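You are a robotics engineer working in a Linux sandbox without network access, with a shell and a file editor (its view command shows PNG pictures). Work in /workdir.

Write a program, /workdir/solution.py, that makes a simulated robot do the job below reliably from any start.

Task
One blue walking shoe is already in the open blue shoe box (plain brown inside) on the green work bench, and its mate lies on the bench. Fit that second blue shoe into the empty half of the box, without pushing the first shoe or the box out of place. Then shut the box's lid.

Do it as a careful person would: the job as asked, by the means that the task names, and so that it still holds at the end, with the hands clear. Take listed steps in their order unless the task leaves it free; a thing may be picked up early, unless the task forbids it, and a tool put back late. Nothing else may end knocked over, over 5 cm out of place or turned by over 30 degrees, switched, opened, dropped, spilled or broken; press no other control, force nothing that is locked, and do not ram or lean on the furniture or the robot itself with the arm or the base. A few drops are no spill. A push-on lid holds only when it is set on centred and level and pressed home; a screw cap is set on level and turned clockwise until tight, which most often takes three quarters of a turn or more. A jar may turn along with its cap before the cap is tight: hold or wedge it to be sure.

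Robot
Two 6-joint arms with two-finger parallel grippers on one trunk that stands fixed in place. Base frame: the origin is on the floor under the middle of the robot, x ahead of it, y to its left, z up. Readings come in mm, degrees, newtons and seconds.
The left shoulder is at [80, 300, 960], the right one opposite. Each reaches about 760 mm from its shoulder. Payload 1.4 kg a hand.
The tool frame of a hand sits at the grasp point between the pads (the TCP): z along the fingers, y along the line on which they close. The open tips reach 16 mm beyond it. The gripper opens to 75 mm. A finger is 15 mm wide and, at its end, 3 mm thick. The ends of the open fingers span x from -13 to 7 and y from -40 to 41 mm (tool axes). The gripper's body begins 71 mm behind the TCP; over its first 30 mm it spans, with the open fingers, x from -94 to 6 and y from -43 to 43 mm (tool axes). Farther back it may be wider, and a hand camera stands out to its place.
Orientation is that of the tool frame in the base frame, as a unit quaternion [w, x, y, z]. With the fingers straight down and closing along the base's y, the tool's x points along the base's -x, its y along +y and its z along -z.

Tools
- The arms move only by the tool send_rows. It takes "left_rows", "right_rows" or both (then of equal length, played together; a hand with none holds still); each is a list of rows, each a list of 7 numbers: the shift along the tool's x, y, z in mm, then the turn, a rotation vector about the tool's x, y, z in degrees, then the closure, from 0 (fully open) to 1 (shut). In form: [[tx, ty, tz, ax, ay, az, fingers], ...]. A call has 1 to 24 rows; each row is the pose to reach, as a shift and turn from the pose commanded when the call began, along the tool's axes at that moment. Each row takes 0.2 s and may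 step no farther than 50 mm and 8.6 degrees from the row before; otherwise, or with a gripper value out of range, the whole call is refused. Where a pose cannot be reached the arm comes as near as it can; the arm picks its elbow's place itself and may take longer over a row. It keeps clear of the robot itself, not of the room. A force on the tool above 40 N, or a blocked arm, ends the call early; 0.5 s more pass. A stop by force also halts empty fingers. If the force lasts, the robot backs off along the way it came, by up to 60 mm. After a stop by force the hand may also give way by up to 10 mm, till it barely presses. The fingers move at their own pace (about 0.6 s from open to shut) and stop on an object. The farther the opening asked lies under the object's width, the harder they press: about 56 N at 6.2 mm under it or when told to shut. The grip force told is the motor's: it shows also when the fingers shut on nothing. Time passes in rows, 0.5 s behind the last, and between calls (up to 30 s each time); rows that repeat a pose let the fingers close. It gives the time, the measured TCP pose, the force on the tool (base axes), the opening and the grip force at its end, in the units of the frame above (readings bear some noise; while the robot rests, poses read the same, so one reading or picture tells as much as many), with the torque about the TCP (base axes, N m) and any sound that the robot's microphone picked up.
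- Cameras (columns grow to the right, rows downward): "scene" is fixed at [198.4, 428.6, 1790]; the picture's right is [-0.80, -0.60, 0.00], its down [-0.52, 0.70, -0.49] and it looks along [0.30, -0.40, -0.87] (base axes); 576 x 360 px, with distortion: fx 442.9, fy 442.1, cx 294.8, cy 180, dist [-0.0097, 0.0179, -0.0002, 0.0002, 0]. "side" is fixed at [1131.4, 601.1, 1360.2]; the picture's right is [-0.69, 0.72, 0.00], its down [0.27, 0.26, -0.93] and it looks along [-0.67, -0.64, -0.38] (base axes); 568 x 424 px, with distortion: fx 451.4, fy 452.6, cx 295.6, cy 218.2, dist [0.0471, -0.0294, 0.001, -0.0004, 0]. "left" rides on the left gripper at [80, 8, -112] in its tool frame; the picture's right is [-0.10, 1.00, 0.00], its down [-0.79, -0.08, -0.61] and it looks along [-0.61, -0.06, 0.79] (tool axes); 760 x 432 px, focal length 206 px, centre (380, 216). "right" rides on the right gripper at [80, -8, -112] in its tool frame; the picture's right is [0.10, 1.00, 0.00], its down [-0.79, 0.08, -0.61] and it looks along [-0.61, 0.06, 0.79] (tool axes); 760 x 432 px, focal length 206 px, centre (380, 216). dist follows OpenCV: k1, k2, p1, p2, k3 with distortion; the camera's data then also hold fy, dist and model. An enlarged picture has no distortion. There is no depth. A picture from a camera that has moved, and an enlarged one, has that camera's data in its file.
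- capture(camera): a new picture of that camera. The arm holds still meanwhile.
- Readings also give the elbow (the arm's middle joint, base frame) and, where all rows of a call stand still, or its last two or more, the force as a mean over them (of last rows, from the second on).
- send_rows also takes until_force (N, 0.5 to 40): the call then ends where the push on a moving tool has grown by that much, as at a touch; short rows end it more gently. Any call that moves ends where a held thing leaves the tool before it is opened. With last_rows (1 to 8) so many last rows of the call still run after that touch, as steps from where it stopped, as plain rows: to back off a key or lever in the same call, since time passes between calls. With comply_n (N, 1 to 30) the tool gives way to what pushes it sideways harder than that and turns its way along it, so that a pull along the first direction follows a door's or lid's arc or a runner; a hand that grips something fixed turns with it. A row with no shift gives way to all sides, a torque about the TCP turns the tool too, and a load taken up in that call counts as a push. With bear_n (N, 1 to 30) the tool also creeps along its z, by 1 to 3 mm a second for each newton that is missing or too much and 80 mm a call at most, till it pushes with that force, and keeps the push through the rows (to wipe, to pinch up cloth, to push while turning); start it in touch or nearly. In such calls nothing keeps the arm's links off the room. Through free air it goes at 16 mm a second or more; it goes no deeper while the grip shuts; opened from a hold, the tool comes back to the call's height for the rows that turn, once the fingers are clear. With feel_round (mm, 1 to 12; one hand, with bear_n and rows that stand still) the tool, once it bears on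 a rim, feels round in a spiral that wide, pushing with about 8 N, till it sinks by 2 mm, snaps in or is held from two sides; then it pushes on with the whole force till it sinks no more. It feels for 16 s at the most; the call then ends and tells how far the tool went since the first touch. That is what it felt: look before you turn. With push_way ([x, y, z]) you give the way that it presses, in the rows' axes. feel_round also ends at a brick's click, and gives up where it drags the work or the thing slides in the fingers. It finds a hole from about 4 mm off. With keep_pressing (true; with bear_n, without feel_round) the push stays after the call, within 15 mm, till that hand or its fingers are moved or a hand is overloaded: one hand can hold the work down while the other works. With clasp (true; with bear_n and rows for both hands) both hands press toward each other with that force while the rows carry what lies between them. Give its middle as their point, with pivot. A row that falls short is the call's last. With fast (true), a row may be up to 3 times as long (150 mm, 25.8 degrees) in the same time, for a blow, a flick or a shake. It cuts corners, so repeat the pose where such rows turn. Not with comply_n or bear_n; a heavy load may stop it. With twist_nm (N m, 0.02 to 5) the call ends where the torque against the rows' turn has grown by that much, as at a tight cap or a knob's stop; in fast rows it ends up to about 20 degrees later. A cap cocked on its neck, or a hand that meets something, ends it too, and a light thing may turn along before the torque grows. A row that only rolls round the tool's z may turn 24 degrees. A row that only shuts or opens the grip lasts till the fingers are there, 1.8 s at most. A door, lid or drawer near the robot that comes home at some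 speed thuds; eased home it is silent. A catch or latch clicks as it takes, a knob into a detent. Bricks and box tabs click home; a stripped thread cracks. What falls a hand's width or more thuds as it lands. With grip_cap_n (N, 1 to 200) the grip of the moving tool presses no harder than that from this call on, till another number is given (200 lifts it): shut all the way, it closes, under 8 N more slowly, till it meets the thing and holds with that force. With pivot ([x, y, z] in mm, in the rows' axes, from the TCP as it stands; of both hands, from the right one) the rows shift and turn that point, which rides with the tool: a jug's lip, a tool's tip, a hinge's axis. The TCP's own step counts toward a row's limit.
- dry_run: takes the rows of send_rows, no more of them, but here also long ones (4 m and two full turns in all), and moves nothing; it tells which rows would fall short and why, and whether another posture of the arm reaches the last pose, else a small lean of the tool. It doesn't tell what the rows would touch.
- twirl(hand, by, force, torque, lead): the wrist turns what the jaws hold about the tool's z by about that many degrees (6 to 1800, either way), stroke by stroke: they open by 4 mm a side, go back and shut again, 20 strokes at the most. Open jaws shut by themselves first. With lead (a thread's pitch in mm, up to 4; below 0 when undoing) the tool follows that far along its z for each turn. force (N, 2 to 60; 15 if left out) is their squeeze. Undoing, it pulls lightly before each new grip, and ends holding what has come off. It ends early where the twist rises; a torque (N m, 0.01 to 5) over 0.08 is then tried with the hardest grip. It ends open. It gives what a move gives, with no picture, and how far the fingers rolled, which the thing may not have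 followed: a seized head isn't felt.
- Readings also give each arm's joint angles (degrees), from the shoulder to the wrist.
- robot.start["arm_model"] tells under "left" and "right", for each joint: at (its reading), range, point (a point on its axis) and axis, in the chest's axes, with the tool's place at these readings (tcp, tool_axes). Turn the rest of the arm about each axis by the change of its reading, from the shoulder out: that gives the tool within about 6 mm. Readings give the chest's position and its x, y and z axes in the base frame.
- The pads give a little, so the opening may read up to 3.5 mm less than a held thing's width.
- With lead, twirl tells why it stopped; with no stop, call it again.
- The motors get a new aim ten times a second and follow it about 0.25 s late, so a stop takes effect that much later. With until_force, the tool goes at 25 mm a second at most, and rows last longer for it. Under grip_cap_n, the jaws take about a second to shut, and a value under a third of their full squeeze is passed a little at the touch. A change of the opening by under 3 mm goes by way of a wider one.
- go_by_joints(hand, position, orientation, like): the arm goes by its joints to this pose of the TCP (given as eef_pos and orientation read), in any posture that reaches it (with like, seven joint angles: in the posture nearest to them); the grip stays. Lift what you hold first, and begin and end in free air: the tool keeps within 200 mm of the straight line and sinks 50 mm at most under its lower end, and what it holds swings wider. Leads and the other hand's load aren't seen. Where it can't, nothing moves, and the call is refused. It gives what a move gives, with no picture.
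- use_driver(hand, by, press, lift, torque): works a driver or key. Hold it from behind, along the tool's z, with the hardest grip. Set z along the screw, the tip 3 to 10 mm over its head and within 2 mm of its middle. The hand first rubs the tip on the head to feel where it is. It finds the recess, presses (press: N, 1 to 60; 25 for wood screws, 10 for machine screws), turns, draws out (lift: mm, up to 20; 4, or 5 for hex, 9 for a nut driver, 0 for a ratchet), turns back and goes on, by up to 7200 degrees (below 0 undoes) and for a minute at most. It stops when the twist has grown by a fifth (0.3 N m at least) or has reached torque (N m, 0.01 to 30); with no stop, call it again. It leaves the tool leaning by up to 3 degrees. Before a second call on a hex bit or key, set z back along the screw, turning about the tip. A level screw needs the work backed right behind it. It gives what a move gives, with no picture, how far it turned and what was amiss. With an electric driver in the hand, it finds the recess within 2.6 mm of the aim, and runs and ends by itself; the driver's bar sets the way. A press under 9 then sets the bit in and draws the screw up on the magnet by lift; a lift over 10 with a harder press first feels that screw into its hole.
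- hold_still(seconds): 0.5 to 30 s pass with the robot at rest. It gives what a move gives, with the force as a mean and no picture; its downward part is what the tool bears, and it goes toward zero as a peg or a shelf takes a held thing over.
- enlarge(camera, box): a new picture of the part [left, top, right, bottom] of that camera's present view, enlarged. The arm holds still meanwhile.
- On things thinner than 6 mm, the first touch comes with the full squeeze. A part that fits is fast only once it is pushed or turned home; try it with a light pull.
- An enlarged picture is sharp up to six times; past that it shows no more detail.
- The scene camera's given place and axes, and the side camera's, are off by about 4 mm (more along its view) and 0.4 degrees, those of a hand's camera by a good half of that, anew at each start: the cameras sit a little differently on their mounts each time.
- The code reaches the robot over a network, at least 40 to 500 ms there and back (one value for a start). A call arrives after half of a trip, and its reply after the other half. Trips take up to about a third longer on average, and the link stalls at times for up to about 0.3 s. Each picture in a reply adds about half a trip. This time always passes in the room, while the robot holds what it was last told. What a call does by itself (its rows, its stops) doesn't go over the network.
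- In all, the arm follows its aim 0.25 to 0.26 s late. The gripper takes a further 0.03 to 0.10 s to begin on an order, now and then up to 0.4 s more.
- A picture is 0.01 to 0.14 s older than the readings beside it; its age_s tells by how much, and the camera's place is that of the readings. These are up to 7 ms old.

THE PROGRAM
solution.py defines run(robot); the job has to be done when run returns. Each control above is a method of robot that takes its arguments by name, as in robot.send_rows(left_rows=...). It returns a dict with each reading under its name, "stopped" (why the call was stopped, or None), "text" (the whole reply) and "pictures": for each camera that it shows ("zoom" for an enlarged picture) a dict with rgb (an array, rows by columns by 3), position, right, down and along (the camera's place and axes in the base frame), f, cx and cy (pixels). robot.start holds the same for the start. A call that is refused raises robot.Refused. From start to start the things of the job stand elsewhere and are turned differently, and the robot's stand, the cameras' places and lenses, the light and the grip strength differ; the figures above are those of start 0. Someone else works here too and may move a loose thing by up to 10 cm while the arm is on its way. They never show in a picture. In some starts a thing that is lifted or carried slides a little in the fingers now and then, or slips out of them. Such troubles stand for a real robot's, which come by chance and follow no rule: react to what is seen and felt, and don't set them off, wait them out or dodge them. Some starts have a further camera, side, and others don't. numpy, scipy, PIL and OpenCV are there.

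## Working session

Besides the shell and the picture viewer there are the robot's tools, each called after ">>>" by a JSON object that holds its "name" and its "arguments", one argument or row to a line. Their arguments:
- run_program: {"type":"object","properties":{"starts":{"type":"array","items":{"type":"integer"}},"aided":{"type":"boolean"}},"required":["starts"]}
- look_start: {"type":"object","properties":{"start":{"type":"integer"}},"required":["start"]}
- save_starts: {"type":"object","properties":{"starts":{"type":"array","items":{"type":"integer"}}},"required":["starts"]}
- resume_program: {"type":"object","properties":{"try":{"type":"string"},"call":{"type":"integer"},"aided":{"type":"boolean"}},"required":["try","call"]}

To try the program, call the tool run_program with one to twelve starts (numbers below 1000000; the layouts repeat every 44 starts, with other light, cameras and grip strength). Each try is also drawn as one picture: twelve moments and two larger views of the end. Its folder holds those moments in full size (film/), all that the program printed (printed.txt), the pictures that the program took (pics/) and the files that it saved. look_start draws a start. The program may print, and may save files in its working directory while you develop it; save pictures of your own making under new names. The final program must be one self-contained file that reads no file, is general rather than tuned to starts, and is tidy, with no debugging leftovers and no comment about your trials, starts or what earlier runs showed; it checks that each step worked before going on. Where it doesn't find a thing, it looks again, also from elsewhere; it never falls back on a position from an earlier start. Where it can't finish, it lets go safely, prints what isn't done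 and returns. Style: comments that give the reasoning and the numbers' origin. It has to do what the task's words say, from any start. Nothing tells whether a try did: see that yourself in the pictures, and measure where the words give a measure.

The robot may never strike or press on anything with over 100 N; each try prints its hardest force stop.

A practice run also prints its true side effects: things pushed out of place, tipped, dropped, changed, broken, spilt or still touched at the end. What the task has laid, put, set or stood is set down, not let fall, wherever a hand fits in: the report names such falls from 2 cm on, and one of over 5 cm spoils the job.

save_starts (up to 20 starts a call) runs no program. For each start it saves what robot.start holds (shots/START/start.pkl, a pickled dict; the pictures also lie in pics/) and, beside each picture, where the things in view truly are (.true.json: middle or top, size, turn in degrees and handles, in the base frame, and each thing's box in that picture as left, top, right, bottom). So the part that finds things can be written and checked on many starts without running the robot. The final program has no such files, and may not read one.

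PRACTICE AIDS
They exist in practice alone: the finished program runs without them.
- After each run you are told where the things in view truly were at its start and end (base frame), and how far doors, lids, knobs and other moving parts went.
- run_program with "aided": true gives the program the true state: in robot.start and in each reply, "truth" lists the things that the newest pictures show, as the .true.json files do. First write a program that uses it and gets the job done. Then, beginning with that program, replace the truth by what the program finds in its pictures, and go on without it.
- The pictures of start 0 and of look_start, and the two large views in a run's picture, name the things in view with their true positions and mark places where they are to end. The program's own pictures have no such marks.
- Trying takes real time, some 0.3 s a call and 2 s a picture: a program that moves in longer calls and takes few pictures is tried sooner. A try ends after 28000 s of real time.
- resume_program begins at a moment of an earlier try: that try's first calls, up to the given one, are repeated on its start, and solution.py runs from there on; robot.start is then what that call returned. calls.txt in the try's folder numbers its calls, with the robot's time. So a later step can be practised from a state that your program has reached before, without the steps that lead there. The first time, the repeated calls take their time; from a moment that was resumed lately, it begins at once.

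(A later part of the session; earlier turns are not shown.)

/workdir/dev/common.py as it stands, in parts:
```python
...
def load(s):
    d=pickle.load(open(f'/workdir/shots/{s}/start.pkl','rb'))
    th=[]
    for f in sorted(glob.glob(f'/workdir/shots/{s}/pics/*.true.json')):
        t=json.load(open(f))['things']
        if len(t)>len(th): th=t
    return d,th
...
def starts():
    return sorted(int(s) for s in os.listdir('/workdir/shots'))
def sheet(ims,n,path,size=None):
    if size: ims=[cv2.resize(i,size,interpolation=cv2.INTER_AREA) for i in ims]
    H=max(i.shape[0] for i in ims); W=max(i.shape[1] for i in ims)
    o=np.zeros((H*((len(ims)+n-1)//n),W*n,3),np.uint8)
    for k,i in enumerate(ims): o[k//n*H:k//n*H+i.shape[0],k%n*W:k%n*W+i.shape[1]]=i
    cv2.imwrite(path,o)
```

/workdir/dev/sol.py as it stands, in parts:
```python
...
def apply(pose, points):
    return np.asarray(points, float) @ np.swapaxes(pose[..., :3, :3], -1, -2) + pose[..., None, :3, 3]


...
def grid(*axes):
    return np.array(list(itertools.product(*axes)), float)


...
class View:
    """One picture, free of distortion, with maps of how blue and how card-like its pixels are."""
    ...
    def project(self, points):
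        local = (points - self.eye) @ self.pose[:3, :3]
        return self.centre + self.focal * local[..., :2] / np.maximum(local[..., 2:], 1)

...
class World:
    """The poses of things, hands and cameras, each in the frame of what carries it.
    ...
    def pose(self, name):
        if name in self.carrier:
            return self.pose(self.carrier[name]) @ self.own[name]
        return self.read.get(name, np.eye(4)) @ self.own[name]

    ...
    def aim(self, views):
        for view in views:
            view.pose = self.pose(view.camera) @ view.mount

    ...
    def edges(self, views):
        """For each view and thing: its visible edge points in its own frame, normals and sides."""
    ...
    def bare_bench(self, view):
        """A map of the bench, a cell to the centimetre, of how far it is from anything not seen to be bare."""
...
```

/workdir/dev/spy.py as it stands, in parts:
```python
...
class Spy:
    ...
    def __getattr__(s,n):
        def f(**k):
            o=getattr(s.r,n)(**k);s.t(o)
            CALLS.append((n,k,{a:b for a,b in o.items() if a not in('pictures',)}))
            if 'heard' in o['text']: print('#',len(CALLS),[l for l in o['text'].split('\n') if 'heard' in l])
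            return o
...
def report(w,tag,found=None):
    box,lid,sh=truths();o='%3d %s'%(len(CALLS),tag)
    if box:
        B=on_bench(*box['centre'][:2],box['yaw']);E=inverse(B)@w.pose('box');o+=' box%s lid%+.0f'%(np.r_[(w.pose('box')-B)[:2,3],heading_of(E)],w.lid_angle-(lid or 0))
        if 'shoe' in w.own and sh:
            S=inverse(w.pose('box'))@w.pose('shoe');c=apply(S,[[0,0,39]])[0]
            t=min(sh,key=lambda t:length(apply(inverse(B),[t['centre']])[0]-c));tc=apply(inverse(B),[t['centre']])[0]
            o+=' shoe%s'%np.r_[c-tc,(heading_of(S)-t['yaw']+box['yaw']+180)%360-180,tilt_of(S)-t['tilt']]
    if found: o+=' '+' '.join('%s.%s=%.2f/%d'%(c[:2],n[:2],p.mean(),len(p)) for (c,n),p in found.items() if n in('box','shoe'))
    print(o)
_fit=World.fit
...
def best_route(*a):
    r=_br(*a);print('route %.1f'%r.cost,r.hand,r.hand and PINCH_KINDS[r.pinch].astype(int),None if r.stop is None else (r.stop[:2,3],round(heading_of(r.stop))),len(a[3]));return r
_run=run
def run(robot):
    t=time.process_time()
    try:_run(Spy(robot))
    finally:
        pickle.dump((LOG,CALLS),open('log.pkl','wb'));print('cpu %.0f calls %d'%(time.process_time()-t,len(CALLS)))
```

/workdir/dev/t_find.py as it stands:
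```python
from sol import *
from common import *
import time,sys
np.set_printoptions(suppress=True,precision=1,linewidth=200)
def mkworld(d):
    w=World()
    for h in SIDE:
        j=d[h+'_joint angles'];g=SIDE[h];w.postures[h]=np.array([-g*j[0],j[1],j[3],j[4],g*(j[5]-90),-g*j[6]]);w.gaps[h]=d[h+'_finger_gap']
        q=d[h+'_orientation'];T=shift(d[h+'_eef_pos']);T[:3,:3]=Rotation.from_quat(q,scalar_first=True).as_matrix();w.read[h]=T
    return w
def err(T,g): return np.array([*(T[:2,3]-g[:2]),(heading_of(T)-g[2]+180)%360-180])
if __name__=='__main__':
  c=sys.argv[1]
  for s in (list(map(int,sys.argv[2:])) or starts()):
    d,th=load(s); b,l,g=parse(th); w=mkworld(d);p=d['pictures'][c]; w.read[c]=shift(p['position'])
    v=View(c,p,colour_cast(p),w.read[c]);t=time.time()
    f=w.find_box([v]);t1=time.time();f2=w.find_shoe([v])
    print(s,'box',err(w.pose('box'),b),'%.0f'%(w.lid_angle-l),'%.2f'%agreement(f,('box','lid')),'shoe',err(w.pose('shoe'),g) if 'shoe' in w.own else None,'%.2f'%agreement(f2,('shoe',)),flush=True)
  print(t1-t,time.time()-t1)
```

>>> {"name": "run_program", "arguments": {
  "starts": [0,2,3,4,6,13],
  "aided": true
}}

```text
start 0: the program ran to its end; ended at 93 s after 56 calls; force stops 0; side effects: none; picture: runs/008_start0/film.png
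truly, at the start (base frame, mm): walking shoe middle [576.0, -236.0, 819.0], turned -118.0 degrees; blue shoe box top [645.0, 181.0, 783.0], turned 142.0 degrees; blue shoe box lid middle [514.0, 14.0, 948.0], turned to 150.0 degrees (shut 0.0, open 150.0); walking shoe middle [610.0, 141.0, 823.0], turned 142.0 degrees; blue shoe box middle [645.0, 181.0, 833.0], turned 142.0 degrees; middle bench drawer middle [656.0, 320.0, 662.0], slid to 0.0 (shut 0.0, open 330.0); right bench drawer middle [656.0, -187.0, 662.0], slid to 0.0 (shut 0.0, open 330.0); sole brush middle [754.0, -380.0, 797.0], turned -70.0 degrees
truly, at the end (base frame, mm): walking shoe middle [576.0, -236.0, 819.0], turned -118.0 degrees; blue shoe box top [645.0, 181.0, 783.0], turned 142.0 degrees; blue shoe box lid middle [514.0, 14.0, 948.0], turned to 150.0 degrees (shut 0.0, open 150.0)
truly, parts that move: blue shoe box lid turns from 0 (shut) to 150 (open) degrees: 150 at the start, 150 to 150 on the way, 150 at the end; middle bench drawer slides from 0 (shut) to 330 (open) mm: 0 at the start, 0 to 0 on the way, 0 at the end; right bench drawer slides from 0 (shut) to 330 (open) mm: 0 at the start, 0 to 0 on the way, 0 at the end
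  7 look sc.bo=0.78/215 sc.sh=0.67/139 si.bo=0.83/35 si.sh=0.58/208
route inf left [  1   0 -15 -52   7] None 62
route inf left [  1   0 -15 -52   7] None 62
Looking again, as no hand can bring the shoe into the box from where it lies.
 13 look sc.bo=0.77/214 sc.sh=0.67/146 si.bo=0.85/36 si.sh=0.58/210
route inf left [  1   0 -15 -52   7] None 61
route inf left [  1   0 -15 -52   7] None 61
Looking again, as no hand can bring the shoe into the box from where it lies.
 19 look sc.bo=0.78/215 sc.sh=0.67/141 si.bo=0.85/36 si.sh=0.58/209
route inf left [  1   0 -15 -52   7] None 62
route inf left [  1   0 -15 -52   7] None 62
Looking again, as no hand can bring the shoe into the box from where it lies.
 25 look sc.bo=0.78/215 sc.sh=0.68/143 si.bo=0.85/37 si.sh=0.57/207
route inf left [  1   0 -15 -52   7] None 62
route inf left [  1   0 -15 -52   7] None 62
Looking again, as no hand can bring the shoe into the box from where it lies.
 31 look sc.bo=0.78/215 sc.sh=0.68/143 si.bo=0.85/37 si.sh=0.57/207
route inf left [  1   0 -15 -52   7] None 62
route inf left [  1   0 -15 -52   7] None 62
Looking again, as no hand can bring the shoe into the box from where it lies.
 37 look sc.bo=0.78/215 sc.sh=0.68/143 si.bo=0.85/37 si.sh=0.57/205
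route inf left [  1   0 -15 -52   7] None 62
route inf left [  1   0 -15 -52   7] None 62
Looking again, as no hand can bring the shoe into the box from where it lies.
 43 look sc.bo=0.78/215 sc.sh=0.67/143 si.bo=0.85/37 si.sh=0.57/204
route inf left [  1   0 -15 -52   7] None 62
route inf left [  1   0 -15 -52   7] None 62
Looking again, as no hand can bring the shoe into the box from where it lies.
 49 look sc.bo=0.78/215 sc.sh=0.68/143 si.bo=0.85/37 si.sh=0.58/207
route inf left [  1   0 -15 -52   7] None 62
route inf left [  1   0 -15 -52   7] None 62
Looking again, as no hand can bring the shoe into the box from where it lies.
 55 look sc.bo=0.78/215 sc.sh=0.68/143 si.bo=0.85/37 si.sh=0.57/204
route inf left [  1   0 -15 -52   7] None 62
route inf left [  1   0 -15 -52   7] None 62
Looking again, as no hand can bring the shoe into the box from where it lies.
Not done, as it did not work in several tries: the second shoe is not in the box and the lid is not shut.
cpu 58 calls 56

start 2: the program ran to its end; ended at 200 s after 108 calls; force stops 0; side effects: none; picture: runs/008_start2/film.png
truly, at the start (base frame, mm): walking shoe middle [483.0, -281.0, 819.0], turned -161.0 degrees; blue shoe box top [586.0, 78.0, 783.0], turned -177.0 degrees; blue shoe box lid middle [596.0, -134.0, 948.0], turned to 150.0 degrees (shut 0.0, open 150.0); right bench drawer middle [506.0, -287.0, 662.0], slid to 0.0 (shut 0.0, open 330.0); middle bench drawer middle [506.0, 220.0, 662.0], slid to 0.0 (shut 0.0, open 330.0); sole brush middle [596.0, -480.0, 797.0], turned -70.0 degrees; blue shoe box middle [586.0, 78.0, 833.0], turned -177.0 degrees; olive duster middle [706.0, 334.0, 793.0], its own corners [[768.0, 396.0, 781.0], [649.0, 375.0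, 782.0], [649.0, 305.0, 782.0], [770.0, 299.0, 782.0]], 36% lying open; walking shoe middle [585.0, 25.0, 823.0], turned -177.0 degrees; school shoe middle [721.0, 475.0, 815.0], turned 4.0 degrees; tie of the olive duster middle [805.0, 330.0, 782.0]; school shoe middle [719.0, 585.0, 815.0], turned 4.0 degrees
truly, at the end (base frame, mm): walking shoe middle [383.0, -231.0, 819.0], turned -79.0 degrees; blue shoe box top [586.0, 78.0, 783.0], turned -177.0 degrees; blue shoe box lid middle [592.0, -46.0, 1005.0], turned to 96.7 degrees (shut 0.0, open 150.0); right bench drawer middle [506.0, -287.0, 662.0], slid to 0.0 (shut 0.0, open 330.0); walking shoe middle [585.0, 25.0, 823.0], turned -177.0 degrees; blue shoe box middle [586.0, 78.0, 833.0], turned -177.0 degrees; sole brush middle [596.0, -480.0, 797.0], turned -70.0 degrees
truly, parts that move: blue shoe box lid turns from 0 (shut) to 150 (open) degrees: 150 at the start, 96.7 to 150 on the way, 96.7 at the end; right bench drawer slides from 0 (shut) to 330 (open) mm: 0 at the start, 0 to 0 on the way, 0 at the end; middle bench drawer slides from 0 (shut) to 330 (open) mm: 0 at the start, 0 to 0 on the way, 0 at the end; right small cupboard door turns from 0 (shut) to 112 (open) degrees: 0 at the start, 0 to 0 on the way, 0 at the end
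  7 look sc.bo=0.61/167 sc.sh=0.71/310 si.bo=0.63/148 si.sh=0.79/93
route 3.9 right [  1 180  15 -58   7] (array([ 380., -230.]), 80) 357
route 1.9 right [  1 180  15 -38   7] (array([ 430., -140.]), 120) 394
 14 look box[ 0.6 15.  -0.4] lid+0 shoe[2.  7.7 0.  0.6 0. ] sc.bo=0.60/167 sc.sh=0.60/50 si.bo=0.47/113 si.sh=0.80/46 ri.bo=0.56/44 ri.sh=0.59/128
 25 look sc.bo=0.70/193 sc.sh=0.67/39 si.bo=0.61/111 si.sh=0.74/136
 30 look sc.bo=0.69/234 sc.sh=0.68/310 si.bo=0.60/149 si.sh=0.73/251
route 2.0 right [  1 180  15 -38   7] (array([ 380., -230.]), -80) 576
 37 look box[ 2.5  4.  -0.2] lid-0 shoe[-0.8  1.9  0.  -0.2  0. ] sc.sh=0.73/291 si.sh=0.73/198 ri.bo=0.69/155 ri.sh=0.83/102
 45 look box[ 3.7  2.9 -0.2] lid-0 shoe[ 1.   1.5  0.  -0.2  0. ] sc.sh=0.71/242 si.sh=0.72/180 ri.bo=0.70/142 ri.sh=0.86/115
 54 look box[ 4.4  1.3 -0.3] lid-0 shoe[ 1.8  0.4  3.2 -0.2  0.6] sc.bo=1.00/4 sc.sh=0.67/222 si.sh=0.69/161 ri.bo=0.71/148 ri.sh=0.72/101
 69 look sc.bo=0.87/53 sc.sh=0.73/185 si.bo=0.61/149 si.sh=0.79/304
route 0.5 left [ -1   0  45 -72   7] None 719
Looking again, as there is no free way for the arm.
 76 look sc.bo=0.87/54 sc.sh=0.72/183 si.bo=0.59/148 si.sh=0.80/303
route 0.5 left [ -1   0  45 -72   7] None 711
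 83 look box[ 3.8 -0.  -0.4] lid-1 shoe[ 2.5 -1.1  0.   0.4  0. ] sc.bo=0.87/53 sc.sh=0.76/187 si.sh=0.81/302 le.bo=0.00/14 le.sh=0.73/120
 90 look box[ 5.  -2.4 -0.4] lid-1 shoe[ 3.1 -2.4  0.   0.4  0. ] sc.bo=0.87/53 sc.sh=0.77/179 si.sh=0.79/257 le.sh=0.68/115
 99 look box[ 3.2  0.  -0.2] lid-0 shoe[-0.9  1.2  6.3 -0.1 -0.4] sc.bo=0.87/52 sc.sh=0.77/156 si.sh=0.82/235 le.sh=0.71/99
Looking again, as there is no free way for the arm.
Looking again, as there is no free way for the arm.
Looking again, as there is no free way for the arm.
Looking again, as there is no free way for the arm.
Looking again, as there is no free way for the arm.
Looking again, as there is no free way for the arm.
Not done, as it did not work in several tries: the second shoe is not in the box and the lid is not shut.
cpu 76 calls 108

start 3: the program ran to its end; ended at 126 s after 79 calls; force stops 0; side effects: none; picture: runs/008_start3/film.png
truly, at the start (base frame, mm): walking shoe middle [482.0, -175.0, 819.0], turned -30.0 degrees; blue shoe box top [614.0, 127.0, 783.0], turned 72.0 degrees; blue shoe box lid middle [411.0, 192.0, 948.0], turned to 150.0 degrees (shut 0.0, open 150.0); sole brush middle [600.0, -361.0, 797.0], turned -70.0 degrees; olive duster middle [656.0, 534.0, 793.0], its own corners [[718.0, 596.0, 781.0], [599.0, 575.0, 782.0], [599.0, 505.0, 782.0], [720.0, 499.0, 782.0]], 36% lying open; walking shoe middle [564.0, 146.0, 823.0], turned 72.0 degrees; blue shoe box middle [614.0, 127.0, 833.0], turned 72.0 degrees; steel water bowl middle [780.0, -305.0, 813.0], turned -90.0 degrees; school shoe middle [671.0, 675.0, 815.0], turned 4.0 degrees
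truly, at the end (base frame, mm): blue shoe box lid middle [620.0, 125.0, 887.0], turned to -0.0 degrees (shut 0.0, open 150.0)
truly, parts that move: blue shoe box lid turns from 0 (shut) to 150 (open) degrees: 150 at the start, -0 to 150 on the way, -0 at the end; right small cupboard door turns from 0 (shut) to 112 (open) degrees: 0 at the start, 0 to 0 on the way, 0 at the end; left small cupboard door turns from 0 (shut) to 112 (open) degrees: 0 at the start, 0 to 0 on the way, 0 at the end; middle bench drawer slides from 0 (shut) to 330 (open) mm: 0 at the start, 0 to 0 on the way, 0 at the end
  7 look sc.bo=0.68/63 sc.sh=0.75/301 si.bo=0.80/114 si.sh=0.66/287
route 4.3 right [  1   0  45 -72   7] None 652
route 4.3 right [  1   0  45 -72   7] None 652
 14 look box[ 2.3  4.6 -0.1] lid+0 shoe[-1.   0.9 -0.  -0.3  0. ] sc.bo=0.70/64 sc.sh=0.74/280 si.bo=0.78/113 si.sh=0.69/287 ri.bo=0.73/181 ri.sh=0.68/128
 20 look box[ 2.6  5.  -0. ] lid+0 shoe[-1.1  1.5 -0.  -0.3  0. ] sc.bo=0.67/64 sc.sh=0.72/250 si.bo=0.80/115 si.sh=0.69/288 ri.bo=0.72/193 ri.sh=0.64/113
 28 look box[ 3.   1.3 -0.1] lid-0 shoe[-1.   2.2  3.1 -0.2  0.2] sc.sh=0.67/226 si.bo=0.77/147 si.sh=0.60/237 ri.bo=0.74/196 ri.sh=0.75/97
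 34 look box[1.9 4.7 0.3] lid+1 shoe[ 0.2  2.3  2.2 -0.2 -0.1] sc.bo=0.81/108 sc.sh=0.70/130 si.bo=0.55/299 si.sh=0.67/118 ri.bo=0.85/81 ri.sh=0.67/99
 39 look box[1.8 5.4 0.3] lid+1 shoe[0.6 2.2 2.1 0.2 0.1] sc.bo=0.81/109 sc.sh=0.68/130 si.bo=0.55/300 si.sh=0.67/115 ri.bo=0.83/67 ri.sh=0.66/97
 44 look box[2.8 6.  0.1] lid+1 shoe[0.4 1.9 1.5 0.  0.4] sc.bo=0.81/153 sc.sh=0.81/150 si.bo=0.52/354 si.sh=0.70/108 ri.bo=0.85/157 ri.sh=0.64/63
 62 look sc.bo=0.78/148 sc.sh=0.76/195 si.bo=0.38/308 si.sh=0.60/76
 68 look box[ 2.8  4.8 -0.3] lid-0 shoe[-2.   2.1  0.   0.9  0. ] sc.bo=0.76/133 sc.sh=0.81/132 si.bo=0.53/278 si.sh=0.62/31 le.bo=0.83/60
# 72 ['heard: thud']
 79 look sc.bo=0.56/205 si.bo=0.38/340
Done: both shoes are in the box, and its lid is shut.
cpu 40 calls 79

start 4: the program ran to its end; ended at 377 s after 314 calls; force stops 0; side effects: none; picture: runs/008_start4/film.png
truly, at the start (base frame, mm): walking shoe middle [346.0, -435.0, 819.0], turned 101.0 degrees; blue shoe box lid middle [465.0, -334.0, 948.0], turned to 150.0 degrees (shut 0.0, open 150.0); sole brush middle [504.0, -580.0, 797.0], turned -70.0 degrees; walking shoe middle [422.0, -180.0, 823.0], turned -166.0 degrees; olive duster middle [656.0, 234.0, 793.0], its own corners [[718.0, 296.0, 781.0], [599.0, 275.0, 782.0], [599.0, 205.0, 782.0], [720.0, 199.0, 782.0]], 36% lying open; blue shoe box middle [412.0, -128.0, 833.0], turned -166.0 degrees; right bench drawer middle [456.0, -387.0, 662.0], slid to 0.0 (shut 0.0, open 330.0); middle bench drawer middle [456.0, 120.0, 662.0], slid to 0.0 (shut 0.0, open 330.0); school shoe middle [671.0, 375.0, 815.0], turned 4.0 degrees
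truly, at the end (base frame, mm): walking shoe middle [365.0, -440.0, 819.0], turned 99.0 degrees; blue shoe box lid middle [446.0, -260.0, 1003.0], turned to 102.7 degrees (shut 0.0, open 150.0); sole brush middle [504.0, -580.0, 797.0], turned -70.0 degrees; right bench drawer middle [456.0, -387.0, 662.0], slid to 0.0 (shut 0.0, open 330.0); walking shoe middle [422.0, -180.0, 823.0], turned -166.0 degrees; blue shoe box middle [412.0, -128.0, 833.0], turned -166.0 degrees
truly, parts that move: blue shoe box lid turns from 0 (shut) to 150 (open) degrees: 150 at the start, 102.7 to 150 on the way, 102.7 at the end; right bench drawer slides from 0 (shut) to 330 (open) mm: 0 at the start, 0 to 0 on the way, 0 at the end; middle bench drawer slides from 0 (shut) to 330 (open) mm: 0 at the start, 0 to 0 on the way, 0 at the end
n, as there is no free way for the arm.
171 look sc.bo=0.85/58 sc.sh=0.81/260 si.bo=0.79/43 si.sh=0.77/323
route 0.2 right [  1 180  15 -38   7] None 1025
178 look box[ 2.7 -5.9  0.4] lid-0 shoe[ 0.9 -2.3  0.  -0.4  0. ] sc.bo=0.84/65 sc.sh=0.81/259 si.bo=0.75/53 si.sh=0.77/323 ri.sh=0.93/108
184 look box[ 3.  -7.3  0.4] lid-0 shoe[ 2.5 -2.4  0.  -0.4  0. ] sc.bo=0.83/63 sc.sh=0.78/210 si.bo=0.73/45 si.sh=0.75/283 ri.sh=0.94/110
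194 look box[ 0.8 -7.   0.2] lid-0 shoe[ 1.5 -1.5  1.6 -0.2  0. ] sc.bo=0.82/64 sc.sh=0.72/196 si.bo=0.65/83 si.sh=0.74/235 ri.sh=0.87/106
Looking again, as there is no free way for the arm.
206 look sc.bo=0.85/61 sc.sh=0.81/258 si.bo=0.79/45 si.sh=0.76/322
route 0.2 right [  1 180  15 -38   7] None 1026
213 look box[ 2.7 -5.7  0.4] lid-0 shoe[ 1.6 -2.7  0.  -0.3  0. ] sc.bo=0.83/68 sc.sh=0.80/256 si.bo=0.75/52 si.sh=0.77/325 ri.sh=0.93/103
219 look box[ 6.1 -6.4  0.3] lid-0 shoe[ 6.5 -2.8  0.  -0.2  0. ] sc.bo=0.86/61 sc.sh=0.78/212 si.bo=0.75/49 si.sh=0.76/283 ri.sh=0.93/107
229 look box[ 1.3 -7.2  0.2] lid-0 shoe[ 1.9 -1.7  1.8 -0.6  0.5] sc.bo=0.80/65 sc.sh=0.72/197 si.bo=0.66/84 si.sh=0.74/236 ri.sh=0.89/104
Looking again, as there is no free way for the arm.
241 look sc.bo=0.85/61 sc.sh=0.80/251 si.bo=0.79/44 si.sh=0.77/320
route 0.2 right [  1 180  15 -38   7] None 1031
248 look box[ 2.8 -5.5  0.5] lid-0 shoe[ 1.7 -2.5  0.  -0.4  0. ] sc.bo=0.84/67 sc.sh=0.81/260 si.bo=0.73/50 si.sh=0.77/323 ri.sh=0.91/109
256 look box[ 3.9 -7.2  0.4] lid-0 shoe[ 3.6 -2.5  0.  -0.3  0. ] sc.bo=0.85/63 sc.sh=0.78/216 si.bo=0.72/46 si.sh=0.76/285 ri.sh=0.93/120
266 look box[ 0.5 -7.4  0.2] lid-0 shoe[ 0.8 -0.9  1.7 -0.6 -0.2] sc.bo=0.80/64 sc.sh=0.71/195 si.bo=0.66/85 si.sh=0.74/233 ri.sh=0.86/102
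Looking again, as there is no free way for the arm.
281 look sc.bo=0.87/58 sc.sh=0.81/261 si.bo=0.79/39 si.sh=0.77/322
route 0.2 right [  1 180  15 -38   7] None 1076
288 look box[ 3.  -5.5  0.6] lid-0 shoe[ 2.3 -2.9  0.  -0.1  0. ] sc.bo=0.85/61 sc.sh=0.80/264 si.bo=0.76/44 si.sh=0.77/323 ri.sh=0.93/108
296 look box[ 3.4 -7.2  0.5] lid-0 shoe[ 3.7 -3.   0.  -0.1  0. ] sc.bo=0.87/55 sc.sh=0.78/215 si.bo=0.76/37 si.sh=0.76/284 ri.sh=0.92/112
306 look box[ 0.8 -6.5  0.2] lid-0 shoe[ 1.2 -1.1  2.  -0.6  0.3] sc.bo=0.80/60 sc.sh=0.72/199 si.bo=0.68/84 si.sh=0.73/239 ri.sh=0.88/102
Looking again, as there is no free way for the arm.
Not done, as it did not work in several tries: the second shoe is not in the box and the lid is not shut.
cpu 103 calls 314

start 6: the program ran to its end; ended at 465 s after 217 calls; force stops 4, the hardest at 40 N; side effects: none; picture: runs/008_start6/film.png
truly, at the start (base frame, mm): walking shoe middle [675.0, -19.0, 819.0], turned 5.0 degrees; blue shoe box top [569.0, 368.0, 783.0], turned 125.0 degrees; blue shoe box lid middle [400.0, 251.0, 959.0], turned to 143.3 degrees (shut 0.0, open 150.0); middle bench drawer middle [273.0, 443.0, 662.0], slid to 0.0 (shut 0.0, open 330.0); walking shoe middle [523.0, 340.0, 823.0], turned 125.0 degrees; blue shoe box middle [569.0, 368.0, 833.0], turned 125.0 degrees; olive duster middle [334.0, 665.0, 793.0], its own corners [[334.0, 752.0, 781.0], [265.0, 653.0, 782.0], [314.0, 603.0, 782.0], [404.0, 685.0, 782.0]], 36% lying open
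truly, at the end (base frame, mm): walking shoe middle [675.0, -19.0, 819.0], turned 5.0 degrees; blue shoe box top [570.0, 368.0, 783.0], turned 124.0 degrees; blue shoe box lid middle [394.0, 248.0, 948.0], turned to 150.0 degrees (shut 0.0, open 150.0); middle bench drawer middle [273.0, 443.0, 662.0], slid to 0.0 (shut 0.0, open 330.0); olive duster middle [334.0, 665.0, 793.0], its own corners [[334.0, 752.0, 781.0], [265.0, 653.0, 782.0], [314.0, 603.0, 782.0], [404.0, 685.0, 782.0]], 36% lying open; school shoe middle [244.0, 775.0, 815.0], turned 49.0 degrees; tie of the olive duster middle [406.0, 732.0, 782.0]; walking shoe middle [524.0, 341.0, 823.0], turned 124.0 degrees; school shoe middle [166.0, 851.0, 815.0], turned 49.0 degrees; blue shoe box middle [570.0, 368.0, 833.0], turned 124.0 degrees; dark shoe brush middle [460.0, 785.0, 799.0], turned -39.0 degrees
truly, parts that move: blue shoe box lid turns from 0 (shut) to 150 (open) degrees: 143.3 at the start, 143.3 to 150 on the way, 150 at the end; middle bench drawer slides from 0 (shut) to 330 (open) mm: 0 at the start, 0 to 0 on the way, 0 at the end; left small cupboard door turns from 0 (shut) to 112 (open) degrees: 0 at the start, 0 to 0 on the way, 0 at the end; right bench drawer slides from 0 (shut) to 330 (open) mm: 0 at the start, 0 to 0 on the way, 0 at the end
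  0.8  0. ] sc.bo=0.77/245 si.bo=0.73/36 sc.sh=0.75/251 si.sh=0.58/248
route 2.6 right [ -1   0  45 -72   7] (array([605.,  10.]), 0) 531
route inf left [  1   0 -15 -52   7] None 571
 15 look box[ 2.7  2.6 -0.1] lid+3 shoe[0.8 3.3 0.  0.4 0. ] sc.sh=0.78/252 si.bo=0.78/37 si.sh=0.61/237 ri.bo=0.82/94 ri.sh=0.62/22
 34 look box[ 7.   2.2 -0.7] lid+2 shoe[1.7 1.7 0.  0.9 0. ] sc.sh=0.78/251 si.bo=0.82/34 si.sh=0.60/241 ri.bo=0.78/98 ri.sh=0.57/45
Looking again, as the fingers missed the collar.
Looking again, as there is no free way for the arm.
 85 look box[0.1 5.1 0.3] lid+1 shoe[-0.7  4.1  0.   0.   0. ] sc.bo=0.77/243 si.bo=0.71/35 sc.sh=0.76/250 si.sh=0.59/242
route 2.6 right [ -1   0  45 -72   7] (array([605.,  10.]), 0) 499
route 4.4 left [ -1   0  45 -72  22] None 557
 92 look box[2.8 2.2 0.9] lid+1 shoe[ 3.2 10.   0.  -0.6  0. ] sc.sh=0.78/251 si.bo=0.78/34 si.sh=0.62/241
110 look box[3.3 1.1 1. ] lid+1 shoe[ 3.7 10.6  0.  -0.7  0. ] sc.sh=0.79/250 si.bo=0.81/33 si.sh=0.62/242
Looking again, as the fingers missed the collar.
170 look sc.bo=0.78/243 si.bo=0.69/34 sc.sh=0.76/250 si.sh=0.59/241
route 2.6 right [ -1   0  45 -72   7] (array([605.,  10.]), 0) 495
route 4.4 left [ -1   0  45 -72  22] None 554
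177 look sc.sh=0.78/252 si.bo=0.81/34 si.sh=0.62/241
191 look sc.sh=0.78/252 si.bo=0.80/33 si.sh=0.62/241 ri.sh=0.18/47
Looking again, as the right arm was stopped (stopped in row 17 (right hand): the arm was blocked; the commanded pose is now the measured one).
Looking again, as the right arm was stopped (stopped in row 2 (right hand): the force on the tool passed its limit at 40 N (the readings are from after the stop); the commanded pose is now the measured one).
Looking again, as there is no free way for the arm.
Looking again, as the right arm was stopped (stopped in row 2 (right hand): the force on the tool passed its limit at 40 N (the readings are from after the stop); the commanded pose is now the measured one).
Looking again, as the right arm was stopped (stopped in row 3 (right hand): the force on the tool passed its limit at 40 N (the readings are from after the stop); the commanded pose is now the measured one).
Looking again, as the right arm was stopped (stopped in row 2 (right hand): the force on the tool passed its limit at 40 N (the readings are from after the stop); the commanded pose is now the measured one).
Not done, as it did not work in several tries: the second shoe is not in the box and the lid is not shut.
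cpu 57 calls 217

start 13: the program ran to its end; ended at 135 s after 76 calls; force stops 0; side effects: none; picture: runs/008_start13/film.png
truly, at the start (base frame, mm): walking shoe middle [479.0, -208.0, 819.0], turned 180.0 degrees; blue shoe box top [506.0, 39.0, 783.0], turned -86.0 degrees; blue shoe box lid middle [718.0, 55.0, 948.0], turned to 150.0 degrees (shut 0.0, open 150.0); right bench drawer middle [506.0, -337.0, 662.0], slid to 0.0 (shut 0.0, open 330.0); middle bench drawer middle [506.0, 170.0, 662.0], slid to 0.0 (shut 0.0, open 330.0); blue shoe box middle [506.0, 39.0, 833.0], turned -86.0 degrees; sole brush middle [650.0, -479.0, 797.0], turned -70.0 degrees; olive duster middle [706.0, 284.0, 793.0], its own corners [[768.0, 346.0, 781.0], [649.0, 325.0, 782.0], [649.0, 255.0, 782.0], [770.0, 249.0, 782.0]], 36% lying open; walking shoe middle [559.0, 40.0, 823.0], turned -86.0 degrees; school shoe middle [721.0, 425.0, 815.0], turned 4.0 degrees; school shoe middle [719.0, 535.0, 815.0], turned 4.0 degrees; tie of the olive duster middle [805.0, 280.0, 782.0]; left bench drawer middle [506.0, 677.0, 662.0], slid to 0.0 (shut 0.0, open 330.0)
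truly, at the end (base frame, mm): blue shoe box lid middle [499.0, 38.0, 887.0], turned to -0.0 degrees (shut 0.0, open 150.0)
truly, parts that move: blue shoe box lid turns from 0 (shut) to 150 (open) degrees: 150 at the start, -0 to 150 on the way, -0 at the end; right bench drawer slides from 0 (shut) to 330 (open) mm: 0 at the start, 0 to 0 on the way, 0 at the end; middle bench drawer slides from 0 (shut) to 330 (open) mm: 0 at the start, 0 to 0 on the way, 0 at the end; left bench drawer slides from 0 (shut) to 330 (open) mm: 0 at the start, 0 to 0 on the way, 0 at the end; right small cupboard door turns from 0 (shut) to 112 (open) degrees: 0 at the start, 0 to 0 on the way, 0 at the end; left small cupboard door turns from 0 (shut) to 112 (open) degrees: 0 at the start, 0 to 0 on the way, 0 at the end; surface cleaner bottle trigger turns from 0 (shut) to 20 (open) degrees: -0 at the start, -0 to -0 on the way, -0 at the end
  7 look sc.bo=0.94/75 sc.sh=0.71/219 si.bo=0.71/79 si.sh=0.59/154
route 0.4 right [  1 180  35 -38   7] None 686
 14 look box[-2.6  2.1  0.8] lid+0 shoe[-0.4 -3.6  0.  -0.9  0. ] sc.bo=0.95/75 sc.sh=0.74/225 si.bo=0.73/80 si.sh=0.59/156 ri.bo=0.63/223 ri.sh=0.66/110
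 19 look box[-0.6  1.9  0.9] lid-0 shoe[-0.4 -3.8  0.  -0.9  0. ] sc.bo=0.94/75 sc.sh=0.74/210 si.bo=0.72/80 si.sh=0.59/156 ri.bo=0.59/174 ri.sh=0.76/117
 31 look box[0.2 1.  0.8] lid-0 shoe[-0.8 -2.8  1.7 -1.4  1.4] sc.bo=0.86/64 sc.sh=0.72/263 si.bo=0.70/63 si.sh=0.71/198 ri.bo=0.36/64 ri.sh=0.53/40
 37 look box[-1.7  5.3  0.7] lid+0 shoe[ 0.9 -2.2 -0.2 -1.4 -0.1] sc.bo=0.80/201 sc.sh=0.76/109 si.bo=0.82/262 si.sh=0.66/152 ri.bo=0.57/30 ri.sh=0.53/70
 42 look box[-2.2  5.5  0.7] lid+0 shoe[ 1.  -1.2  0.7 -1.  -0.2] sc.bo=0.82/201 sc.sh=0.82/93 si.bo=0.83/268 si.sh=0.67/156 ri.bo=0.59/30 ri.sh=0.55/71
 47 look box[-2.6  5.9  0.7] lid+0 shoe[ 1.2 -2.   0.8 -0.7 -1. ] sc.bo=0.80/197 sc.sh=0.78/90 si.bo=0.84/321 si.sh=0.73/158 ri.bo=0.73/78 ri.sh=0.52/73
 59 look sc.bo=0.82/216 sc.sh=0.79/229 si.bo=0.92/131 si.sh=0.65/167
 65 look box[-3.2  2.4  0.8] lid-0 shoe[ 1.4 -1.1  0.  -0.4  0. ] sc.bo=0.73/149 sc.sh=0.81/138 si.bo=0.74/164 si.sh=0.65/66 le.bo=0.79/85
# 69 ['heard: thud']
 76 look sc.bo=0.64/180 si.bo=0.83/331
Done: both shoes are in the box, and its lid is shut.
cpu 41 calls 76
```

```bash
cd /workdir/dev; python3 - <<'E'
s=open('spy.py').read()
s=s.replace("LOG=[];","DBG=open('dbg.txt','w')\n_print=print\ndef say(*a): _print(*a,file=DBG,flush=True)\ndef print(*a): _print(*a);say('%3d'%len(CALLS),*a)\nLOG=[];")
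s=s.replace("print('#'","say('#'").replace("    print(o)","    say(o)").replace("print('route","say('route").replace("print('cpu","say('cpu")
open('spy.py','w').write(s)
E
cat > calls.py <<'E'
from sol import *
import pickle,sys
np.set_printoptions(suppress=True,precision=1,linewidth=200)
L,C=pickle.load(open(f'../runs/{sys.argv[1]}/log.pkl','rb'))
for i in range(int(sys.argv[2]),min(int(sys.argv[3]),len(C))+1):
    n,k,o=C[i-1]
    if n=='send_rows' and 'hand' in o:
        h=o['hand'];print(i,h[0],len(k[h+'_rows']),'q',o['q'].round().astype(int),'lead',o['aim']-o['q'],'p',np.array(o[h+'_eef_pos']).round().astype(int),'F',np.array(o[h+'_contact_force']).round().astype(int),o[h+'_finger_gap'],(o['stopped'] or '')[:60])
        if len(sys.argv)>4: print([l for l in o['text'].split('\n') if not l.startswith(('left_','right_','chest','time'))])
E
python3 calls.py 008_start6 1 45; python3 calls.py 008_start6 16 18 t
```

```text
1 r 11 q [  0 -51 163  27  -1 -15] lead [-55.3  39.1 -61.2  37.7   1.   15. ] p [ 248 -313  880] F [-2  1 -2] 75.1 
3 l 13 q [  0 -52 164  29   0  16] lead [ 55.   40.  -61.7  36.1   0.1 -16.3] p [241 312 875] F [-1  1  0] 75.1 
10 r 5 q [  0 -51 163  27  -1 -15] lead [-55.   39.  -61.   37.8   0.9  15.1] p [ 249 -314  880] F [-1  2 -1] 38.1 
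11 r 14 q [  0 -51 163  27  -1 -15] lead [ -23.7  133.6 -157.3   39.7  -21.    44.8] p [ 249 -314  880] F [0 2 0] 38.1 
18 r 18 q [  1 -51 164  26  -1 -15] lead [   4.   241.  -273.2   52.5  -39.5   75.1] p [ 248 -312  875] F [ 1 -1  3] 38.1 
21 r 20 q [-66 -18  94  88  45 -71] lead [  98.2  315.1 -319.     3.7 -104.7  162.3] p [ 228 -454 1112] F [ 0  0 -1] 38.1 
25 r 21 q [-65 -19  95  88  46 -70] lead [ 191.7  390.  -365.5  -45.3 -170.2  247.9] p [ 228 -447 1112] F [-1 -4  3] 38.1 
30 r 22 q [-66 -21  97  88  46 -68] lead [ 286.   467.2 -414.   -93.9 -235.7  331.5] p [ 223 -440 1109] F [ 1 -1  1] 38.1 
39 r 21 q [-70 -38 142  74  50 -63] lead [ 384.1  558.4 -501.3 -135.5 -303.9  410.5] p [ 188 -356  954] F [-1 -2  1] 38.1 
43 r 18 q [-70 -38 142  74  50 -63] lead [ 482.4  649.5 -588.5 -177.3 -372.4  490. ] p [ 188 -356  954] F [-2 -2  1] 38.1 
18 r 18 q [  1 -51 164  26  -1 -15] lead [   4.   241.  -273.2   52.5  -39.5   75.1] p [ 248 -312  875] F [ 1 -1  3] 38.1 
["right hand out of reach, approached as far as the arm can: row 1 (row 1: the arm would meet the robot's body; short by 8.0 mm and 0.0 degrees)", "right joints allow a turn about the tool's z of: [0.0, -70.0]"]
```

View /workdir/runs/008_start6/film.png

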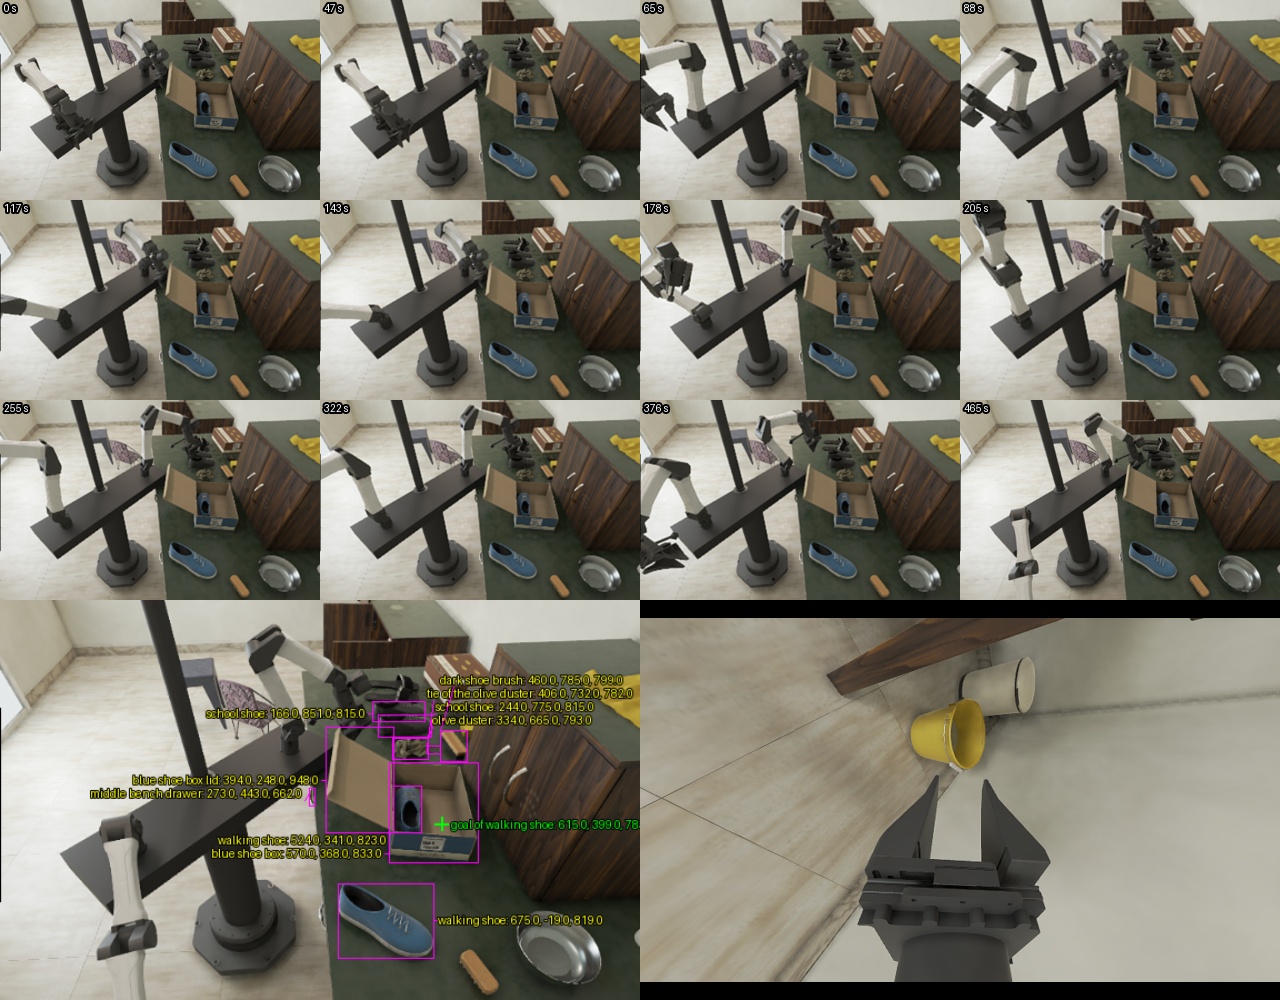

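```bash
cd /workdir/dev; python3 calls.py 008_start6 1 11 t;  python3 - <<'E'
import pickle,glob
from common import *
from t_find import mkworld
L,C=pickle.load(open('../runs/008_start6/log.pkl','rb'))
print([k for k in C[0][2] if not k.startswith(('left_','right_'))])
for i,(n,k,o) in enumerate(C):
    if o.get('hand')=='left': print(i+1,o['q'].round(),[l for l in o['text'].split('\n') if 'reach' in l])
for r in sorted(glob.glob('../runs/008*/log.pkl')):
    if 'start6' in r: continue
    for i,(n,k,o) in enumerate(pickle.load(open(r,'rb'))[1]):
        for l in o['text'].split('\n'):
            if n=='send_rows' and not l.startswith(('left_','right_','chest','time','right joints','left joints','heard')): print(r[8:20],i+1,l[:200])
for s in starts():
    w=mkworld(load(s)[0]);q=w.postures
    if max(abs(q[h][1]-27) for h in q)>4 or max(abs(q[h][0]) for h in q)>4: print(s,q['left'].round(),q['right'].round())
E
```

```text
1 r 11 q [  0 -51 163  27  -1 -15] lead [-55.3  39.1 -61.2  37.7   1.   15. ] p [ 248 -313  880] F [-2  1 -2] 75.1 
["right hand out of reach, approached as far as the arm can: row 1 (row 1: the arm would meet the robot's body; short by 23.0 mm and 6.0 degrees)", "right joints allow a turn about the tool's z of: [0.0, -80.0]"]
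3 l 13 q [  0 -52 164  29   0  16] lead [ 55.   40.  -61.7  36.1   0.1 -16.3] p [241 312 875] F [-1  1  0] 75.1 
["left hand out of reach, approached as far as the arm can: row 1 (row 1: the arm would meet the robot's body; short by 28.0 mm and 7.0 degrees)", "left joints allow a turn about the tool's z of: [70.0, 0.0]"]
10 r 5 q [  0 -51 163  27  -1 -15] lead [-55.   39.  -61.   37.8   0.9  15.1] p [ 249 -314  880] F [-1  2 -1] 38.1 
["right joints allow a turn about the tool's z of: [0.0, -80.0]"]
11 r 14 q [  0 -51 163  27  -1 -15] lead [ -23.7  133.6 -157.3   39.7  -21.    44.8] p [ 249 -314  880] F [0 2 0] 38.1 
["right hand out of reach, approached as far as the arm can: row 1 (row 1: the arm would meet the robot's body; short by 35.0 mm and 1.0 degrees)", "right joints allow a turn about the tool's z of: [0.0, -80.0]"]
['stopped', 'text', 'time_s', 'right hand out of reach, approached as far as the arm can', "right joints allow a turn about the tool's z of", 'chest position', 'chest axes', 'truth', 'aim', 'hand', 'q', 'held', 'shoe']
3 [  0. -52. 164.  29.  -0.  16.] ["left hand out of reach, approached as far as the arm can: row 1 (row 1: the arm would meet the robot's body; short by 28.0 mm and 7.0 degrees)"]
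79 [ 66.   4. 107.  47. -15.   6.] []
164 [ 76. -32. 122.  59. -10.  17.] []
209 [ 32. -30. 124.  53.  18. -15.] []
211 [ 58.  -4. 112.  56.  -2.   1.] []
212 [ 68. -25. 121.  60.  -8.  10.] []
214 [ 48. -31. 133.  46.   4.  -6.] []
216 [ 57. -21. 146.  32.   1.   2.] []
1 [ 0. 27. 93. 60. -0.  0.] [-48.  26.  93.  59.  -0. -48.]
3 [17. 26. 94. 60.  0. 17.] [-0. 27. 93. 60.  0. -0.]
4 [ 0.  5. 87. 87. -0.  0.] [-36.   1.  91.  88.   0. -36.]
6 [  0. -52. 164.  29.  -0.  16.] [  0. -51. 163.  27.  -1. -15.]
8 [  0.   8. 117.  56.  -0.   0.] [-37.  28.  91.  60.  -0. -37.]
9 [ 0. 26. 93. 60.  0.  0.] [-44.  27.  92.  60.  -0. -44.]
10 [ -0.   8. 118.  54.  -0.   0.] [-0. 27. 93. 60.  0. -0.]
11 [17. 26. 94. 60.  0. 16.] [ 0. 27. 93. 60.  0. -0.]
14 [ -0.   8. 118.  54.   0.   0.] [-0. 27. 93. 60.  0. -0.]
15 [ 0. 26. 93. 61.  0. -0.] [-44.  27.  92.  60.  -1. -44.]
18 [17. 26. 94. 62.  0. 17.] [-0. 27. 93. 60.  0. -0.]
19 [ 0. 26. 93. 60. -0.  0.] [-54.  26.  95.  59.  -0. -54.]
20 [ 0. 27. 93. 60.  0.  0.] [-17.  26.  94.  60.  -0. -17.]
22 [ 0. 27. 93. 60.  0.  0.] [-45.  27.  93.  60.  -0. -44.]
23 [-0. 26. 92. 62.  0.  0.] [-16.  26.  94.  59.  -0. -16.]
24 [ -0.   8. 118.  54.   0.   0.] [-0. 27. 93. 60.  0. -0.]
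25 [-0. 27. 93. 60. -0. -0.] [-46.  26.  93.  60.  -1. -45.]
26 [ 0. 27. 93. 60.  0.  0.] [-53.  25.  94.  59.   0. -53.]
29 [ 0. 27. 93. 60. -0.  0.] [-40.  28.  92.  60.  -1. -40.]
30 [-0. 27. 93. 60. -0.  0.] [-46.  27.  93.  60.  -0. -46.]
31 [  0.   8. 118.  54.  -0.   0.] [-35.  29.  90.  61.  -1. -34.]
```

```bash
cd /workdir/dev; cat > replay.py <<'E'
from sol import *
from common import sheet
import pickle,sys,copy,glob
np.set_printoptions(suppress=True,precision=1,linewidth=200)
def getlog(r): return pickle.load(open(f'/workdir/runs/{r}/log.pkl','rb'))
def mkview(raw):
    c,p,cast,car=raw;p=dict(p);p['rgb']=cv2.imdecode(p['rgb'],1);v=View(c,p,cast,car);v.rgb=p['rgb'];return v
def setup(e,after=False):
    w=World();w.__dict__.update(copy.deepcopy(e['state']))
    if after: w.own=dict(e['after'])
    return w,[mkview(r) for r in e['views']]
def draw(w,vs):
    ims={id(v):np.ascontiguousarray(v.rgb[...,::-1]) for v in vs}
    for v,n,pl,_,_ in w.edges(vs):
        for p in v.project(apply(w.pose(n),pl)): cv2.circle(ims[id(v)],tuple(np.rint(p).astype(int).tolist()),1,dict(box=(0,255,255),lid=(255,0,255),first=(0,255,0),shoe=(0,0,255))[n],-1)
    return list(ims.values())
if __name__=='__main__':
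    L,C=getlog(sys.argv[1]);ims=[]
    for c in sys.argv[2:]:
        e=[e for e in L if e['call']==int(c)][-1];ims+=draw(*setup(e,True))
    sheet(ims,min(3,len(ims)),'/tmp/v.png',(576,345) if len(ims)>2 else None)
E
ls ../runs/008_start0/pics | head -20; python3 - <<'E'
from replay import *
import json
L,C=getlog('008_start0');w,vs=setup(L[1],True);_,v0=setup(L[0])
ims=[]
for v in v0:
    w.aim([v]);pts=grid(np.arange(950,250,-2),np.arange(600,-600,-2),[780]);px=v.project(pts).reshape(350,600,2).astype(np.float32)
    ims.append(cv2.remap(np.ascontiguousarray(v.rgb[...,::-1]),px,None,cv2.INTER_LINEAR))
    b=w.bare_bench(v)[15:,15:135][::-1,::-1];ims.append(cv2.cvtColor(cv2.resize((b>0).astype(np.uint8)*255,(600,350),interpolation=0),8))
sheet(ims,2,'/tmp/v.png')
E
```

```text
000_left.json
000_left.png
000_right.json
000_right.png
000_scene.json
000_scene.png
000_side.json
000_side.png
005_zoom.json
005_zoom.png
006_zoom.json
006_zoom.png
008_zoom.json
008_zoom.png
009_zoom.json
009_zoom.png
010_scene.json
010_scene.png
012_zoom.json
012_zoom.png
```

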